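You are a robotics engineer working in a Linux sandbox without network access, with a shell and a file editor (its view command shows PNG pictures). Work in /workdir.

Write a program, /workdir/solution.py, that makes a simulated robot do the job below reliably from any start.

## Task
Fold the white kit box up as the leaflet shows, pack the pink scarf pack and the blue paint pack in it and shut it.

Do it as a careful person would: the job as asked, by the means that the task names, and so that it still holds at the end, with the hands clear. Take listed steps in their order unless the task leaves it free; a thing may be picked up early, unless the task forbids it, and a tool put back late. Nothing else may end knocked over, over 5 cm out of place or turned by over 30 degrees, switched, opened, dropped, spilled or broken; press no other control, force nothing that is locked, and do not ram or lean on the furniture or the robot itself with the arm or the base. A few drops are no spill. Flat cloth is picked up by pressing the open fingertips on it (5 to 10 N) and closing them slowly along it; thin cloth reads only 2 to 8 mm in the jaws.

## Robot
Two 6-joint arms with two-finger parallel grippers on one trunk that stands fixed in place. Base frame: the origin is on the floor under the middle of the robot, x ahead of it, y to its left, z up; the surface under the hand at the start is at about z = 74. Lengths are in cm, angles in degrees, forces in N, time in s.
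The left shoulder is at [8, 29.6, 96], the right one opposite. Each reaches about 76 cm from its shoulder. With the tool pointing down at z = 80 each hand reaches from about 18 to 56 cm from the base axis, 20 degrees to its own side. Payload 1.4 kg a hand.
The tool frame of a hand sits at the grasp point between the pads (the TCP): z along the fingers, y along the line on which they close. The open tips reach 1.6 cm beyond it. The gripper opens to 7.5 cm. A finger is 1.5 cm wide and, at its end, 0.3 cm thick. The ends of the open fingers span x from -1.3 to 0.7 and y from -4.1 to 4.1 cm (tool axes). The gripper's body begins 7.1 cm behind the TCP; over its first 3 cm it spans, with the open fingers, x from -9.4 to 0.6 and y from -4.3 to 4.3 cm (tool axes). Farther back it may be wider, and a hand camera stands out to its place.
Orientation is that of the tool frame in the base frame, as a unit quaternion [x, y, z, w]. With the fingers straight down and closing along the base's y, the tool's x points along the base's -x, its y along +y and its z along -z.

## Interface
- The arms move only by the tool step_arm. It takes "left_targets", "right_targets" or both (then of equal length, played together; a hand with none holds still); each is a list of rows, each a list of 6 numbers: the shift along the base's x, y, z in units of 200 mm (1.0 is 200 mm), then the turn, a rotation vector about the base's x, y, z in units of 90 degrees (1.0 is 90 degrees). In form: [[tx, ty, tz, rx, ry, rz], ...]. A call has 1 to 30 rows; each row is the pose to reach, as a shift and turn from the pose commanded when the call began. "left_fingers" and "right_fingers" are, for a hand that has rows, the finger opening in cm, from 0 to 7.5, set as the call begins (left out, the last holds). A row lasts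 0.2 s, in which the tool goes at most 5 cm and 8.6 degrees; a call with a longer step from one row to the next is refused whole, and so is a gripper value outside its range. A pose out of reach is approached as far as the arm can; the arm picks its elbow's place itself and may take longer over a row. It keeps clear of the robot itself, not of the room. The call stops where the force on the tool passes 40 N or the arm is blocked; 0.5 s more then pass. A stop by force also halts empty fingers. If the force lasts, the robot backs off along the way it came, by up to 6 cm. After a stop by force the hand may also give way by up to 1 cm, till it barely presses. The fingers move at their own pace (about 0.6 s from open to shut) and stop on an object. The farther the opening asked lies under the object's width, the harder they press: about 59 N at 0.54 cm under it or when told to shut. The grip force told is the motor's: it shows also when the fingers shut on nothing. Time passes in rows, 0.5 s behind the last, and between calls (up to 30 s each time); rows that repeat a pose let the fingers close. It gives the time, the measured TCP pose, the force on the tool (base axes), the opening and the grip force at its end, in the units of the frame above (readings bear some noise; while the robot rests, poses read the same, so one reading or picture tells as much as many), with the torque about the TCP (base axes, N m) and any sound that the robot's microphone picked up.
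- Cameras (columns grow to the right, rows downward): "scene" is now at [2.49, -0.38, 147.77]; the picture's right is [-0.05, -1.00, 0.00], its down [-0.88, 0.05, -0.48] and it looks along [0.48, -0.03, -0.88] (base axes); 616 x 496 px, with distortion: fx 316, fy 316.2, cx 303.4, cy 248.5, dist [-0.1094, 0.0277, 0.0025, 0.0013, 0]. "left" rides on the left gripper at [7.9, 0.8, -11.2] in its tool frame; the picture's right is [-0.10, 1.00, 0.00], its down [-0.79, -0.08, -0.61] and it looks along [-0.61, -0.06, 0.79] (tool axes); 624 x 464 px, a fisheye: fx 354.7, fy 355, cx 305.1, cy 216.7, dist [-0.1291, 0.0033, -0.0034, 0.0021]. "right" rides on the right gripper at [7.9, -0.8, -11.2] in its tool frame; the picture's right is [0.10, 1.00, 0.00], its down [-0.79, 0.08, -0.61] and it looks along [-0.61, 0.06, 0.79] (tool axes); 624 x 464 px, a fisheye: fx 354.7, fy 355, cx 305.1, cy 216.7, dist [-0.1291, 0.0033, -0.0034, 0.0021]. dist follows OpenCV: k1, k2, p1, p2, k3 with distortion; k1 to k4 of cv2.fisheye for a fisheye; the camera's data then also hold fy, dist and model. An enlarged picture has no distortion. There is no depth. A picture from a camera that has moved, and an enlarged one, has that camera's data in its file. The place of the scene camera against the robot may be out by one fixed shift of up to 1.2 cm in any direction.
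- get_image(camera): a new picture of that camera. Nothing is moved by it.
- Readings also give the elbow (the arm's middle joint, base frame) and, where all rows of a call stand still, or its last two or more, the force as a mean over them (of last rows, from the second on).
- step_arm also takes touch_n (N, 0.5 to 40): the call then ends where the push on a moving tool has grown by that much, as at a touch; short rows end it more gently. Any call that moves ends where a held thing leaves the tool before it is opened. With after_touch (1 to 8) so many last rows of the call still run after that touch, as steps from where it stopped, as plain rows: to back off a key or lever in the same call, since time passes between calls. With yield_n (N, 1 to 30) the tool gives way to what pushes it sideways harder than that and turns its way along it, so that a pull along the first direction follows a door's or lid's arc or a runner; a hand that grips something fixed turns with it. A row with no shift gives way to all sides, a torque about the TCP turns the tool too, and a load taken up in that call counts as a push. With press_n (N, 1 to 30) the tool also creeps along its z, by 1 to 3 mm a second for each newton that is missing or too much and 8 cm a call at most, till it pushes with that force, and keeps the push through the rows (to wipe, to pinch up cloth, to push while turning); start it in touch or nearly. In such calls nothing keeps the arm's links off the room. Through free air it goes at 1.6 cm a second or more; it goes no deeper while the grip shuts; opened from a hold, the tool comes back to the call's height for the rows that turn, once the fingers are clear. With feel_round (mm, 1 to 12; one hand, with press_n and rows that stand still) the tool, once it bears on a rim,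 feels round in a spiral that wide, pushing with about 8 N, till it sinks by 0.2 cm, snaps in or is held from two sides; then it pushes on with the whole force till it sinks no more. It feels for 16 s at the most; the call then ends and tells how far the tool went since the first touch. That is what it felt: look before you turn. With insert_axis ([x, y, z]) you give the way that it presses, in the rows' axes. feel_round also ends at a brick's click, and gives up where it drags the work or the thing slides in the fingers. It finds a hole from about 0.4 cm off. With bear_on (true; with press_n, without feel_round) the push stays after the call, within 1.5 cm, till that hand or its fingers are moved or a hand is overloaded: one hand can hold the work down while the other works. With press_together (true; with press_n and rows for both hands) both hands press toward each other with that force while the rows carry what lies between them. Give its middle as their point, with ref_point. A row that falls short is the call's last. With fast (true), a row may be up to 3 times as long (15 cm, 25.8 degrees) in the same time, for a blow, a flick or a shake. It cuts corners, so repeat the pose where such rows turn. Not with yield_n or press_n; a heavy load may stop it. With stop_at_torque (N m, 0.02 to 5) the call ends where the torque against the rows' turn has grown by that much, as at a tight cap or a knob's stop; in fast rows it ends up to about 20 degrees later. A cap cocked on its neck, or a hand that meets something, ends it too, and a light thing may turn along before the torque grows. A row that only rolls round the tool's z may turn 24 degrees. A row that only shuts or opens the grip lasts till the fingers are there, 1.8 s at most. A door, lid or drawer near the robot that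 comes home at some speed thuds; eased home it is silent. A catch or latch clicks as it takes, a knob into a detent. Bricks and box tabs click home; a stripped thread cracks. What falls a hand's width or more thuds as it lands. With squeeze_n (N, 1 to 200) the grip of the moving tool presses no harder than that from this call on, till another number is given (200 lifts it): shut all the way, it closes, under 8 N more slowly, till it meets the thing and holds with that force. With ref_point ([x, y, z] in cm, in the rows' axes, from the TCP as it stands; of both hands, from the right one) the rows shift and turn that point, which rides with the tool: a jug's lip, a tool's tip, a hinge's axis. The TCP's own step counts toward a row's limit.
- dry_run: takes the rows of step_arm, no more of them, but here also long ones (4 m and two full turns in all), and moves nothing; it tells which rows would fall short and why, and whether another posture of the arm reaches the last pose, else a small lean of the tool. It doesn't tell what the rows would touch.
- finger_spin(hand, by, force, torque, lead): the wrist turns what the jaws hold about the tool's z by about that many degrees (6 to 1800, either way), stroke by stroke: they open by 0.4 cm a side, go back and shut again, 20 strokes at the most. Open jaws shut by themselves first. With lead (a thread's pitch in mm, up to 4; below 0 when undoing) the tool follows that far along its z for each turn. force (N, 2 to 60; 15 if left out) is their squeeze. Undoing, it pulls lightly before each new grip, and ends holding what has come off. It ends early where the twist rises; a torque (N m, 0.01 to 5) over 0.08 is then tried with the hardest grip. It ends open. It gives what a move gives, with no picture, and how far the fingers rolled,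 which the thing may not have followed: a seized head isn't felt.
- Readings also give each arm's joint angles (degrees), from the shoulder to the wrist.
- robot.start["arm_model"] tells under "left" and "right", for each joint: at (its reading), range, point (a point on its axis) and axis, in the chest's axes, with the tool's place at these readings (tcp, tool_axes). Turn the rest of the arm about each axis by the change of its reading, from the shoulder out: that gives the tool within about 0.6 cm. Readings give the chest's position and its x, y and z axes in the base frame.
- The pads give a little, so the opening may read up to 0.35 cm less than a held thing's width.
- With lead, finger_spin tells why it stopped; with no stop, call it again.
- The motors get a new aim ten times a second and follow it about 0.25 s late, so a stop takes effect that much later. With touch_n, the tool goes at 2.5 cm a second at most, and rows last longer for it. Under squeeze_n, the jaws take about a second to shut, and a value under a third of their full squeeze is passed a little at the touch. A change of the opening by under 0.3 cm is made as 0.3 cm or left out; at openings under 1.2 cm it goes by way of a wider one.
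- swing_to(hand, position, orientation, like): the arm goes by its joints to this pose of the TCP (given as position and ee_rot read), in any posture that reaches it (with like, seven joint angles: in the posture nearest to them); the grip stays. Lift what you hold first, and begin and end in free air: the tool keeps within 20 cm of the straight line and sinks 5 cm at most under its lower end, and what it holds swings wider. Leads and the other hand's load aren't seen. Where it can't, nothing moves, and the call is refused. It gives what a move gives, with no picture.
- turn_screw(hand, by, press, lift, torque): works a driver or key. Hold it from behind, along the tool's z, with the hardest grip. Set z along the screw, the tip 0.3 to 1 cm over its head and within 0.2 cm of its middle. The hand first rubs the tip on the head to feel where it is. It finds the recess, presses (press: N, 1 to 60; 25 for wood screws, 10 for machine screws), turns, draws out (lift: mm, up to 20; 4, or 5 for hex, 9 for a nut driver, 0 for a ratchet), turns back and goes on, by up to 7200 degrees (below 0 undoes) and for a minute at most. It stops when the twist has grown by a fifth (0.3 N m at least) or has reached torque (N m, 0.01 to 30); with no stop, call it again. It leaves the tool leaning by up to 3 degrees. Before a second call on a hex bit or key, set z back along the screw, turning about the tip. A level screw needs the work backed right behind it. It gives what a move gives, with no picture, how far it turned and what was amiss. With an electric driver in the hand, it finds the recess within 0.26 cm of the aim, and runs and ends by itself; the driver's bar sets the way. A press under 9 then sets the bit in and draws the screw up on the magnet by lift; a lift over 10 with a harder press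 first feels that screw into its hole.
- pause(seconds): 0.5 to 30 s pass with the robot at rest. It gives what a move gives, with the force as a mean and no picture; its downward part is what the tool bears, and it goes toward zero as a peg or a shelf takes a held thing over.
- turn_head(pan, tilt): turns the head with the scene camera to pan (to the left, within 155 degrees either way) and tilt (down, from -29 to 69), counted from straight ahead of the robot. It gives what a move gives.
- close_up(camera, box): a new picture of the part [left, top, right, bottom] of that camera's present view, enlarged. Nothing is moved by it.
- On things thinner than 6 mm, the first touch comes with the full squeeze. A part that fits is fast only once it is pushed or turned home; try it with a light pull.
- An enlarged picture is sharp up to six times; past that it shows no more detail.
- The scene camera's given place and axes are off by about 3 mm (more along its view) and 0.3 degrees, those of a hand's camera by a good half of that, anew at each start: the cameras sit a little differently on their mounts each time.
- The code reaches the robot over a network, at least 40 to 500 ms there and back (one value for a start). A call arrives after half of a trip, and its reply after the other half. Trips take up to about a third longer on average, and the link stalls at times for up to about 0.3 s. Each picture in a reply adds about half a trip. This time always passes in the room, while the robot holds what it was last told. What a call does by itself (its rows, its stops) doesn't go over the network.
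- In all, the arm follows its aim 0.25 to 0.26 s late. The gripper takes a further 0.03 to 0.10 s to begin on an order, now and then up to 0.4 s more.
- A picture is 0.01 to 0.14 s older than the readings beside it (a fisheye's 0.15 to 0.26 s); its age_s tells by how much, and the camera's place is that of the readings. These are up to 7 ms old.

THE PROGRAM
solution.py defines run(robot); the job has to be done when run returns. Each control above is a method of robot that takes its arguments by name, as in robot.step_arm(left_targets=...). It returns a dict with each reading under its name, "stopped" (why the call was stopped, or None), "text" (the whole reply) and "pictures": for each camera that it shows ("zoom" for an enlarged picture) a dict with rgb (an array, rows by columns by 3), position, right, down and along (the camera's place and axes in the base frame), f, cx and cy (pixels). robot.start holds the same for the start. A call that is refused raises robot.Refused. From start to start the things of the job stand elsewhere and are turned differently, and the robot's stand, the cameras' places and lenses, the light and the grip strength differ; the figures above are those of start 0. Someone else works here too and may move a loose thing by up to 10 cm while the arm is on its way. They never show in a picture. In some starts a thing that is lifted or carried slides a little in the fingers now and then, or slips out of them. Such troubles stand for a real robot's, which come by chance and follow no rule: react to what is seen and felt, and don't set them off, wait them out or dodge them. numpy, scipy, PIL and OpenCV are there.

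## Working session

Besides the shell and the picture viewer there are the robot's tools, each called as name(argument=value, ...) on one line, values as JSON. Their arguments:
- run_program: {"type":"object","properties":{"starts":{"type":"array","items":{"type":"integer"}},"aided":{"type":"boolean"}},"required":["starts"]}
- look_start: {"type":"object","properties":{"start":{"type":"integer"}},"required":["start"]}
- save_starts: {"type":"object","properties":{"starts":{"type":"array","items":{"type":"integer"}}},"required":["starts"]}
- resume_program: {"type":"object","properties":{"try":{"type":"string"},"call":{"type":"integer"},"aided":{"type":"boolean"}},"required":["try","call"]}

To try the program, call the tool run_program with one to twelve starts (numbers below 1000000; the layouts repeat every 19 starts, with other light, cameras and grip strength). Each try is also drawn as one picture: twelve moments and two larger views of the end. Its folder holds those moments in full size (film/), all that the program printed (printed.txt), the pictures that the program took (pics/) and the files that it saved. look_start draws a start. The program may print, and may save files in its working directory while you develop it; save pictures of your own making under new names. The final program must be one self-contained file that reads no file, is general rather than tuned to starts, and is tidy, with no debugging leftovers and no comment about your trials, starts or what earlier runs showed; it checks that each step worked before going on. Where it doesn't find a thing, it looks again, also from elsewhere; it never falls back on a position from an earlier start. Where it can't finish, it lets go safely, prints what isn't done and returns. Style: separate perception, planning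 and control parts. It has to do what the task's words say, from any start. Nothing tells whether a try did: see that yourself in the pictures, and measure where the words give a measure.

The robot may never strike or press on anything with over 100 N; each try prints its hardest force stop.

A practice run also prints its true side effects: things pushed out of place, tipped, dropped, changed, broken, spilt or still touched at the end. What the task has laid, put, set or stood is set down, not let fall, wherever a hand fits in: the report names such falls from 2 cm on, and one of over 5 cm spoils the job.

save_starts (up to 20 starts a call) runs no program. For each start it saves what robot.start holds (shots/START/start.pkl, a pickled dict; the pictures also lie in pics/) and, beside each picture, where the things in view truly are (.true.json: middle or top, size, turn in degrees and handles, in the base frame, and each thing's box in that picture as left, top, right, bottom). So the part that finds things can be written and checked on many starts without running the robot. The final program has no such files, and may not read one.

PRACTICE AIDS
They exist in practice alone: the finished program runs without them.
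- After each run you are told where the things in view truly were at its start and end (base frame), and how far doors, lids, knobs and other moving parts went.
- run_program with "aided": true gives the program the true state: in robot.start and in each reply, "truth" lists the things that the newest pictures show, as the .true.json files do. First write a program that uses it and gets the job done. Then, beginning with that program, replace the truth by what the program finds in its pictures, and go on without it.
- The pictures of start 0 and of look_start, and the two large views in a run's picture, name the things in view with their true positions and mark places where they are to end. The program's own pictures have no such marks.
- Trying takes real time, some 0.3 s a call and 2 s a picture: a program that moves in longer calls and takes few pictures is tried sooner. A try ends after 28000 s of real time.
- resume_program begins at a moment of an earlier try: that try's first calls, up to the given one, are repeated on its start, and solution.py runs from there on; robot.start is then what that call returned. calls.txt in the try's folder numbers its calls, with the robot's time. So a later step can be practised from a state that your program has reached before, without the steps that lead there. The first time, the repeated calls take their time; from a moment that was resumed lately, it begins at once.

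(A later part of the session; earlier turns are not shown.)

```bash
cd /workdir && cat src/3_planning.py src/4_control.py
```

```text
# ===================================================================================== planning

# A pose puts the tool's point `at` on `point`; `force` is what the hand is to exert there.
Pose = namedtuple('Pose', 'point axes force at', defaults=(None, TIP))
PARK = {hand: Pose(np.array([28, 38. * sign, 98]), down(0, 10), at=np.zeros(3)) for hand, sign in SIGN.items()}
GOOD, FAIR = 8, 3.5        # ease of a pose: degrees to a joint's end, or eighths of a cm to an obstacle


def in_world(frame, pose):
    force = None if pose.force is None else frame.axes @ pose.force
    return Pose(frame.world(pose.point), frame.axes @ pose.axes, force, pose.at)


def stacked(poses):
    """TCP places and axes of a list of poses."""
    return np.array([pose.point - pose.axes @ pose.at for pose in poses]), np.array([pose.axes for pose in poses])


class Way:
    """One way of doing a step: a hand, its key poses in the box frame and the points that must lie on the table."""

    def __init__(self, hand, poses, cost=0., feet=(), opening=7.5, **settings):
        self.hand, self.poses, self.cost, self.opening = hand, poses, cost, opening
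        self.feet = np.reshape(feet, (-1, 3))
        self.helper = None
        vars(self).update(settings)


class Scene:
    """What is known of the table, the things on it and the arms' errors."""

    def __init__(self):
        self.table = self.box = self.leaflet = self.carried = None
        self.packs, self.packed = {}, {}           # on the table, and in the box's frame
        self.errors = {hand: ArmError(hand) for hand in SIGN}

    def loose_points(self, but=None):
        return np.concatenate([np.zeros((0, 3))] + [pack.rim() for name, pack in self.packs.items() if name != but])

    def joints(self, hand, tcp, axes):
        """Roughly the joint readings at these true poses."""
        return inverse(hand, tcp - self.errors[hand].shift, axes) - self.errors[hand].offset

    def ease(self, hand, tcp, axes):
        """How far poses are from the joints' ends, the trunk, the table and the leaflet."""
        q = self.joints(hand, tcp, axes)
        ease = np.array(joint_margin(q))
        within = ease > 0
        chain = forward(hand, q[within])
        centres = cover(chain)
        gap = fixture_gap(chain, centres)
        if self.leaflet:
            centres = centres + (tcp[within] - chain.tcp)[:, None]
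            gap = np.minimum(gap, (self.leaflet.gap(centres) - COVER_RADII).min(-1))
        ease[within] = np.minimum(ease[within], 8 * gap)
        return ease

    def rate(self, ways, places):
        """The ease of each way (columns) with the box at each place (rows of x, y, yaw)."""
        origins, turned = np.c_[places[:, :2], np.full(len(places), TABLE)], rot(Z, places[:, 2])
        ratings = np.full((len(places), len(ways)), 30.)
        for column, way in enumerate(ways):
            if len(way.feet):
                ratings[:, column] = np.minimum(30, -8 * outside(self.table, placed(origins, turned, way.feet)).max(1))
        for hand, key in itertools.product(SIGN, range(max((len(way.poses) for way in ways), default=0))):
            columns = np.flatnonzero([way.hand == hand and key < len(way.poses) for way in ways])
            rows, picks = np.nonzero(ratings[:, columns] > 0)
            if len(rows):
                tcp, axes = stacked([ways[column].poses[key] for column in columns])
                ease = self.ease(hand, origins[rows] + dot(turned[rows], tcp[picks, None]), turned[rows] @ axes[picks])
                ratings[rows, columns[picks]] = np.minimum(ratings[rows, columns[picks]], ease)
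        return ratings

    def way_balls(self, way, box):
        tcp, axes = stacked([in_world(box, pose) for pose in way.poses])
        return balls(forward(way.hand, self.joints(way.hand, tcp, axes)))

    def ranked(self, ways, box, least):
        """The ways that are easy enough with the box there, best first."""
        ease = self.rate(ways, np.array([[box.x, box.y, box.yaw]]))[0]
        for way, value in zip(ways, ease):
            way.ease = value
        return sorted((way for way in ways if way.ease >= least),
                      key=lambda way: way.cost - 2 * min(way.ease, 12) - .4 * min(way.ease, 25))

    def choose(self, step, box, least):
        """The best way of doing a step with the box there, with its helper if it needs one; None if there is none."""
        loose, helpers = self.loose_points(step.pack), {}
        for way in self.ranked(step.ways(self, box), box, least)[:25]:
            tcp, axes = stacked([in_world(box, pose) for pose in way.poses])
            if hand_gap(tcp + axes @ TIP, axes, way.opening, loose).min() < .6:
                continue
            other = OTHER[way.hand]
            if other not in helpers:
                wanted = step.helpers(box, other)
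                helpers[other] = wanted and self.ranked(wanted, box, least)
            if helpers[other] is None:
                return way
            taken = self.way_balls(way, box)
            for helper in helpers[other]:
                if arm_gap(self.way_balls(helper, box)[:, None], taken).min() > 1.2 + least / 8:
                    way.helper = helper
                    return way
        return None

    def room(self, box, places):
        """How far the box at these places keeps from the leaflet, the packs, the trunk and the table's border."""
        origins, turned = np.c_[places[:, :2], np.full(len(places), TABLE)], rot(Z, places[:, 2])
        rim = placed(origins, turned, box.local(box.rim()[::2]))
        middle = placed(origins, turned, np.array([[-6., 0, 0], [2, 0, 0]]))
        gaps = [-outside(self.table, middle).max(1) - 3, np.hypot(rim[..., 0], rim[..., 1]).min(1) - 13,
                np.maximum(rim[..., 0] - CHEST_FRONT, TABLE + 1.2 - rim[..., 2] + 2).min(1)]
        if self.leaflet:
            gaps.append(self.leaflet.gap(rim).min(1))
        for pack in self.packs.values():
            beside = abs(pack.local(rim)[..., :2]) - pack.size[:2] / 2
            gaps.append(np.minimum(beside.max(-1).min(1), norm((origins - pack.origin)[:, :2]) - 12))
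        return np.min(gaps, 0)

    def open_places(self, box):
        """Places to which the box can be slid in a straight line."""
        here = np.array([box.x, box.y, box.yaw])
        grid = np.array(list(itertools.product(range(24, 58, 2), range(-24, 26, 2), range(-60, 61, 6))), float)
        grid[:, 2] += box.yaw
        allowed = min(self.room(box, here[None])[0] - .2, .7)
        for share, least in ((1, 1.5), (.5, allowed), (.25, allowed), (.75, allowed), (.1, allowed)):
            parts = np.array_split(here + (grid - here) * share, len(grid) // 500 + 1)
            grid = grid[np.concatenate([self.room(box, part) for part in parts]) > least]
        return grid

    def better_place(self, agenda, slide, least):
        """A place for the box that allows the first of these (step, box) pairs and as many more as can be."""
        box = self.box
        places, here = self.open_places(box), np.array([box.x, box.y, box.yaw])
        grips = slide.ranked(self, box, least)
        places = places[self.rate(grips, places).max(1, initial=0) >= least]
        merit, count = np.zeros(len(places)), np.zeros(len(places))
        alive = np.arange(len(places))
        for number, (step, state) in enumerate(agenda):
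            ways = step.ways(self, state)
            ease = self.rate(ways, places[alive])
            value = np.where(ease >= least + 1, np.minimum(ease, 20) - [way.cost / 2 for way in ways], -99)
            value = value.max(1, initial=-99)
            alive, value = alive[value > -99], value[value > -99]
            merit[alive] += value
            count[alive] = number + 1
            if not len(alive):
                break
        effort = .15 * norm((places - here) * [1, 1, .3])
        order = np.argsort(effort - 100 * count - merit / np.maximum(count, 1))
        tried = []
        for place in places[order[count[order] > 0]]:
            if len(tried) < 30 and all(norm((place - other) * [1, 1, .3]) > 2.5 for other in tried):
                tried.append(place)
                way = slide.way_to(self, grips, place, least)
                if way and self.choose(agenda[0][0], box.at(*place), least):
                    return way
        return None

    def route(self, hand, start, goal, opening, other, load=None):
        """Joint angles along a clear path between two postures, and the least room on it."""
        count = int(np.clip(abs(goal - start).max() / 6, 3, 60))
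        share = np.linspace(0, 1, count + 1)[1:, None]
        tcp, axes = forward(hand, start + (goal - start) * share)[:2]
        bows = np.array(list(itertools.product((0, 5, 10, -5), SIGN[hand] * np.array([0, 8, 16]), (0, 3, 7, 13))))
        tcp = tcp + bows[:, None] * np.sin(np.pi * share) ** .7
        q = inverse(hand, tcp, np.broadcast_to(axes, tcp.shape + (3,)))
        chain = forward(hand, q)
        true_tcp, true_axes = forward(hand, q + self.errors[hand].offset)[:2]
        true_tcp = true_tcp + self.errors[hand].shift
        tips, centres = true_tcp + true_axes @ TIP, cover(chain)
        gaps = [joint_margin(q) / 4 + .5, fixture_gap(chain, centres) + .5, arm_gap(balls(chain), other) - 1,
                tips[..., 2] - TABLE - 1]
        if self.leaflet:
            gaps.append((self.leaflet.gap(centres + (true_tcp - chain.tcp)[..., None, :]) - COVER_RADII).min(-1) + .5)
        if self.box:
            things = np.r_[self.box.rim(1.), self.loose_points(load and load.name)]
            gaps.append(hand_gap(tips, true_axes, opening, things) + .5)
            if load and len(things):
                beside = norm((things - tips[..., None, :])[..., :2]) - load.size[0] / 2 - 3
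                gaps.append(np.maximum(beside, tips[..., None, 2] - things[:, 2] - .2).min(-1) + 1)
        room = np.nan_to_num(np.min(gaps, 0), nan=-9)
        wanted = np.minimum(3, 1.2 + 12 * np.minimum(share, 1 - share)[:, 0])
        best = (np.minimum(room - wanted, 0)[:, :-1].min(1) - .01 * abs(bows).sum(1)).argmax()
        return q[best], room[best, :-1].min()

    def viewpoints(self, hand, camera, count):
        """Varied poses from which a hand's camera (its place and axis in the tool frame) sees much of the blank."""
        random = np.random.default_rng(0)
        tips = random.uniform([22, -30, TABLE + 9], [62, 28, TABLE + 17], (3000, 3))
        bearings = atan(*(tips - shoulder(hand))[:, 1::-1].T)
        angles = random.uniform([-20, -50, -100], [45, 50, 100], (3000, 3))
        axes = down(bearings, angles[:, 0], angles[:, 1]) @ rot(Z, angles[:, 2])
        tcp = tips - axes @ TIP
        rays = unit(self.box.world(RIM[RIM_CUT][::3]) - (tcp + axes @ camera[0])[:, None])
        seen = (dot(rays, (axes @ camera[1])[:, None]) > cos(42)).mean(1)
        usable = (self.ease(hand, tcp, axes) > 14) & (seen > .3)
        if self.leaflet:
            usable &= self.leaflet.gap(placed(tcp, axes, HAND_COVER)).min(1) > 7
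        tips, axes, q, seen = tips[usable], axes[usable], inverse(hand, tcp, axes)[usable], seen[usable]
        if len(q) < count:
            return []
        features = q * [2, 2, 1.5, 1, 1, .5]
        chosen = [int(seen.argmax())]
        while len(chosen) < count:
            chosen.append(int((norm(features[:, None] - features[chosen]).min(1) * np.sqrt(seen)).argmax()))
        tour = chosen[:1]
        while len(tour) < count:
            tour.append(min(set(chosen) - set(tour), key=lambda k: abs(q[k] - q[tour[-1]]).max()))
        return [Pose(tips[k], axes[k]) for k in tour]


# ====================================================================================== control

class Arms:
    """Moves the hands along true poses, allowing for the arms' errors and their softness."""

    def __init__(self, robot, scene):
        self.robot, self.scene, self.reading = robot, scene, robot.start
        self.command = {hand: self.read(hand) for hand in SIGN}
        self.parked = dict.fromkeys(SIGN, False)
        self.heard = ''

    def call(self, control, **arguments):
        reply = getattr(self.robot, control)(**arguments)
        if 'left_position' in reply:
            self.reading = reply
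        self.heard += ' '.join(line for line in reply['text'].splitlines() if line.startswith('heard'))
        return reply

    def read(self, hand):
        return (np.array(self.reading[f'{hand}_position'], float),
                Rotation.from_quat(self.reading[f'{hand}_ee_rot']).as_matrix())

    def joints(self, hand):
        return inverse(hand, *self.read(hand))

    def opening(self, hand):
        return self.reading[f'{hand}_gripper_width']

    def pose(self, hand):
        """Where the middle of the fingertips truly is."""
        tcp, axes = self.scene.errors[hand].true_pose(self.joints(hand))
        return Pose(tcp + axes @ TIP, axes)

    def aim(self, hand, pose):
        """The pose to command so that the hand takes this true pose and exerts its force."""
        q = self.scene.errors[hand].joints_for(pose.point - pose.axes @ pose.at, pose.axes)
        if joint_margin(q) < -3:
            raise Retry('a pose is out of reach')
        if pose.force is not None:
            q = q + np.degrees(jacobian(hand, q, pose.at) @ pose.force / JOINT_STIFFNESS)
        return forward(hand, np.clip(q, JOINT_MIN + .5, JOINT_MAX - .5))[:2]

    def rows(self, paths, step, swing):
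        """Cuts the hands' paths into rows of at most so many cm and degrees."""
        paths = {hand: [self.command[hand]] + path for hand, path in paths.items()}
        rows = {hand: [] for hand in paths}
        for k in range(1, len(next(iter(paths.values())))):
            moves = {hand: (path[k][0] - path[k - 1][0], turn_vector(path[k][1] @ path[k - 1][1].T))
                     for hand, path in paths.items()}
            count = int(max(max(norm(shift) / step, norm(spin) / swing) for shift, spin in moves.values()) + .9999)
            for (hand, (shift, spin)), share in itertools.product(moves.items(), np.linspace(0, 1, max(count, 1) + 1)[1:]):
                rows[hand].append((paths[hand][k - 1][0] + share * shift, turn(share * spin) @ paths[hand][k - 1][1]))
        return rows

    def play(self, paths, openings=None, step=4., swing=8., wait=0, **options):
        """Plays commanded poses for one or both hands; `wait` rows more let the fingers close."""
        rows = {hand: path + path[-1:] * wait for hand, path in self.rows(paths, step, swing).items()}
        fingers = {f'{hand}_fingers': float(np.clip(opening, 0, 7.5))
                   for hand, opening in (openings or {}).items() if opening is not None}
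        self.parked.update(dict.fromkeys(paths, False))
        for first in range(0, len(next(iter(rows.values()))), 20):
            targets = {f'{hand}_targets': [
                np.r_[(tcp - self.command[hand][0]) / 20, turn_vector(axes @ self.command[hand][1].T) / 90].tolist()
                for tcp, axes in path[first:first + 20]] for hand, path in rows.items()}
            reply = self.call('step_arm', **targets, **fingers, **options)
            short = [hand for hand in rows if reply['stopped'] or f'{hand} hand out of reach' in reply['text']]
            self.command.update({hand: self.read(hand) if hand in short else path[first:first + 20][-1]
                                 for hand, path in rows.items()})
            if short:
                return reply['stopped'] or 'out of reach'
        return None

    def move(self, paths, openings=None, frame=None, **options):
        """Moves hands along lists of true poses, given in a frame or else in the base frame."""
        paths = {hand: [self.aim(hand, in_world(frame, pose) if frame else pose) for pose in path]
                 for hand, path in paths.items()}
        stop = self.play(paths, openings, **options)
        for _ in range(2):
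            if stop and 'left the' in stop and not self.scene.carried:
                lead = next(iter(paths))
                tcp, axes = self.command[lead]
                nearest = int(np.argmin([norm(p - tcp) + norm(turn_vector(a @ axes.T)) / 10 for p, a in paths[lead]]))
                stop = self.play({hand: path[nearest:] for hand, path in paths.items()}, openings, **options)
        if stop and (stop != 'out of reach' or any(
                norm(self.command[hand][0] - path[-1][0]) > 1.5 for hand, path in paths.items())):
            raise Retry(stop)

    def grip(self, hand, opening, squeeze=200, wait=2):
        self.play({hand: [self.command[hand]]}, {hand: opening}, wait=wait, squeeze_n=squeeze)

    def relax(self, hand):
        """Stops pressing."""
        self.play({hand: [self.read(hand)]}, step=1)

    def travel(self, hand, pose, opening=None):
        """Takes a hand through free air to a true pose."""
        goal = inverse(hand, *self.aim(hand, pose))
        start = np.clip(inverse(hand, *self.command[hand]), JOINT_MIN, JOINT_MAX)
        other = balls(forward(OTHER[hand], self.joints(OTHER[hand])))
        width = self.opening(hand) if opening is None else opening
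        path, room = self.scene.route(hand, start, goal, width, other, self.scene.carried)
        if room < -.3:
            raise Retry('no clear path')
        stop = self.play({hand: list(zip(*forward(hand, path)[:2]))}, {hand: opening}, step=4.8, swing=8.4)
        if stop and (stop != 'out of reach' or norm(self.command[hand][0] - forward(hand, goal).tcp) > 1.5):
            raise Retry(stop)

    def park(self, hand):
        if not self.parked[hand]:
            self.travel(hand, PARK[hand])
            self.parked[hand] = True

    def withdraw(self, hand):
        """Lets go of whatever a hand touches, draws it back along its fingers and parks it."""
        if self.parked[hand]:
            return
        self.relax(hand)
        if .08 < self.opening(hand) < 6:
            self.grip(hand, self.opening(hand) + 1.5)
        for direction, distance in itertools.product((-self.pose(hand).axes[:, 2], Z), (8, 5, 3)):
            point, axes = self.pose(hand)[:2]
            if point[2] > TABLE + 8:
                break
            if self.scene.ease(hand, (point + distance * direction - axes @ TIP)[None], axes[None])[0] > 0:
                self.play({hand: [self.aim(hand, Pose(point + distance * direction, axes))]}, step=2)
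        self.park(hand)


class Eyes:
    """Takes pictures and keeps the scene up to date."""
    HEAD_POSES = ((-8, 62), (-30, 58), (15, 58))

    def __init__(self, arms):
        self.arms, self.scene = arms, arms.scene
        self.correction, self.white, self.wide = np.zeros(6), {}, None

    def view(self, picture, camera='scene'):
        if camera != 'scene':
            view = View(picture, white=self.white.get(camera))
        else:
            shadows = np.concatenate([arm_shadow(hand, self.arms.joints(hand)) for hand in SIGN])
            view = View(picture, shadows, self.white.get(camera))
            view.shift(self.correction, view.position)
        self.white.setdefault(camera, view.white)
        return view

    def whole(self):
        self.wide = self.view(self.arms.call('get_image', camera='scene')['pictures']['scene'])
        return self.wide

    def zoom(self, points, margin=3.):
        """An enlarged scene picture that holds these points."""
        points = points[points[:, 0] > min(CHEST_FRONT + 2, points[:, 0].max() - 5)]
        pixels = self.wide.project(np.r_[points + margin * heading(45) * 1.4, points - margin * heading(45) * 1.4])
        size = np.array(self.wide.table.shape[::-1])
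        half = size / 2 * np.clip((np.ptp(pixels, axis=0) / size).max(), 1 / 6, 1)
        middle = np.clip((pixels.min(0) + pixels.max(0)) / 2, half, size - half)
        window = [int(k) for k in np.r_[middle - half, middle + half]]
        return self.view(self.arms.call('close_up', camera='scene', box=window)['pictures']['zoom'])

    def from_hand(self, hand):
        """A picture from a hand's camera, placed where that camera truly is."""
        view = self.view(self.arms.call('get_image', camera=hand)['pictures'][hand], hand)
        (tcp, axes), error, true = self.arms.read(hand), self.scene.errors[hand], self.arms.pose(hand)
        true_tcp, true_axes = true.point + true.axes @ (error.camera_shift - TIP), true.axes @ error.camera_turn
        view.shift(np.r_[true_tcp - tcp, turn_vector(true_axes @ axes.T)], tcp)
        return view, true_tcp, true_axes

    def search_box(self, box, yaws):
        """Seeks a box folded like this one all over the table."""
        top = TopView(self.whole())
        table = self.scene.table or top.borders([])
        if table is None:
            return None
        fits = [fit_box(top.view, place, reaches=(2, 1.5, 1, .6)) for place in search_box(top, table, box, yaws)]
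        shares = [match(top.view, fit) for fit in fits]
        best = int(np.argmax([share * min(count, 150) for share, count in shares]))
        return fits[best] if shares[best][0] > .35 and shares[best][1] > 40 else None

    def survey(self):
        """Finds the blank, the table, the leaflet and the packs, and the scene camera's own error."""
        scene = self.scene
        for pan, tilt in self.HEAD_POSES:
            self.arms.call('turn_head', pan=pan, tilt=tilt)
            scene.box = self.search_box(Box(0, 0, 0), range(-180, 180, 4))
            if scene.box:
                break
        else:
            raise Trouble('the blank was not found')
        view = self.zoom(scene.box.rim())
        for reaches in ((1, .6), (.4, .3), (.2, .2)):
            scene.box = fit_box(view, scene.box, reaches=reaches)
            motion, scene.box = fit_scene_camera(view, scene.box, self.correction, reaches[-1])
            self.correction = self.correction + motion
        self.look_round()

    def look_round(self):
        """Finds the table's borders, the leaflet and the packs that are not packed yet."""
        scene, top = self.scene, TopView(self.whole())
        if scene.table is None:
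            scene.table = top.borders(scene.box.outlines())
        scene.leaflet = find_leaflet(top, scene.table, scene.box) or scene.leaflet
        for name in set(PACK_SIZES) - set(scene.packed):
            scene.packs.pop(name, None)
            pack, _ = find_pack(top.view, name)
            if pack:
                scene.packs[name] = pack

    def calibrate(self, hand):
        """Learns an arm's errors from its camera's pictures of the blank."""
        arms, scene, sightings = self.arms, self.scene, []
        picture, (tcp, axes) = arms.call('get_image', camera=hand)['pictures'][hand], arms.read(hand)
        camera = (np.array(picture['position']) - tcp) @ axes, np.array(picture['along']) @ axes
        for pose in scene.viewpoints(hand, camera, 14):
            try:
                arms.travel(hand, pose, 7.5)
            except Retry:
                continue
            view, tcp, axes = self.from_hand(hand)
            sighting = sight_hand(view, scene.box, arms.joints(hand), tcp, axes, 3 if len(sightings) > 2 else 7.5)
            if sighting:
                sightings.append(sighting)
            if sighting and len(sightings) in (1, 3, 7):
                scene.errors[hand], _ = fit_arm(hand, sightings)
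        arms.park(hand)
        if len(sightings) < 7:
            return False
        scene.errors[hand], misfits = fit_arm(hand, sightings)
        return np.median(misfits) < 5
```

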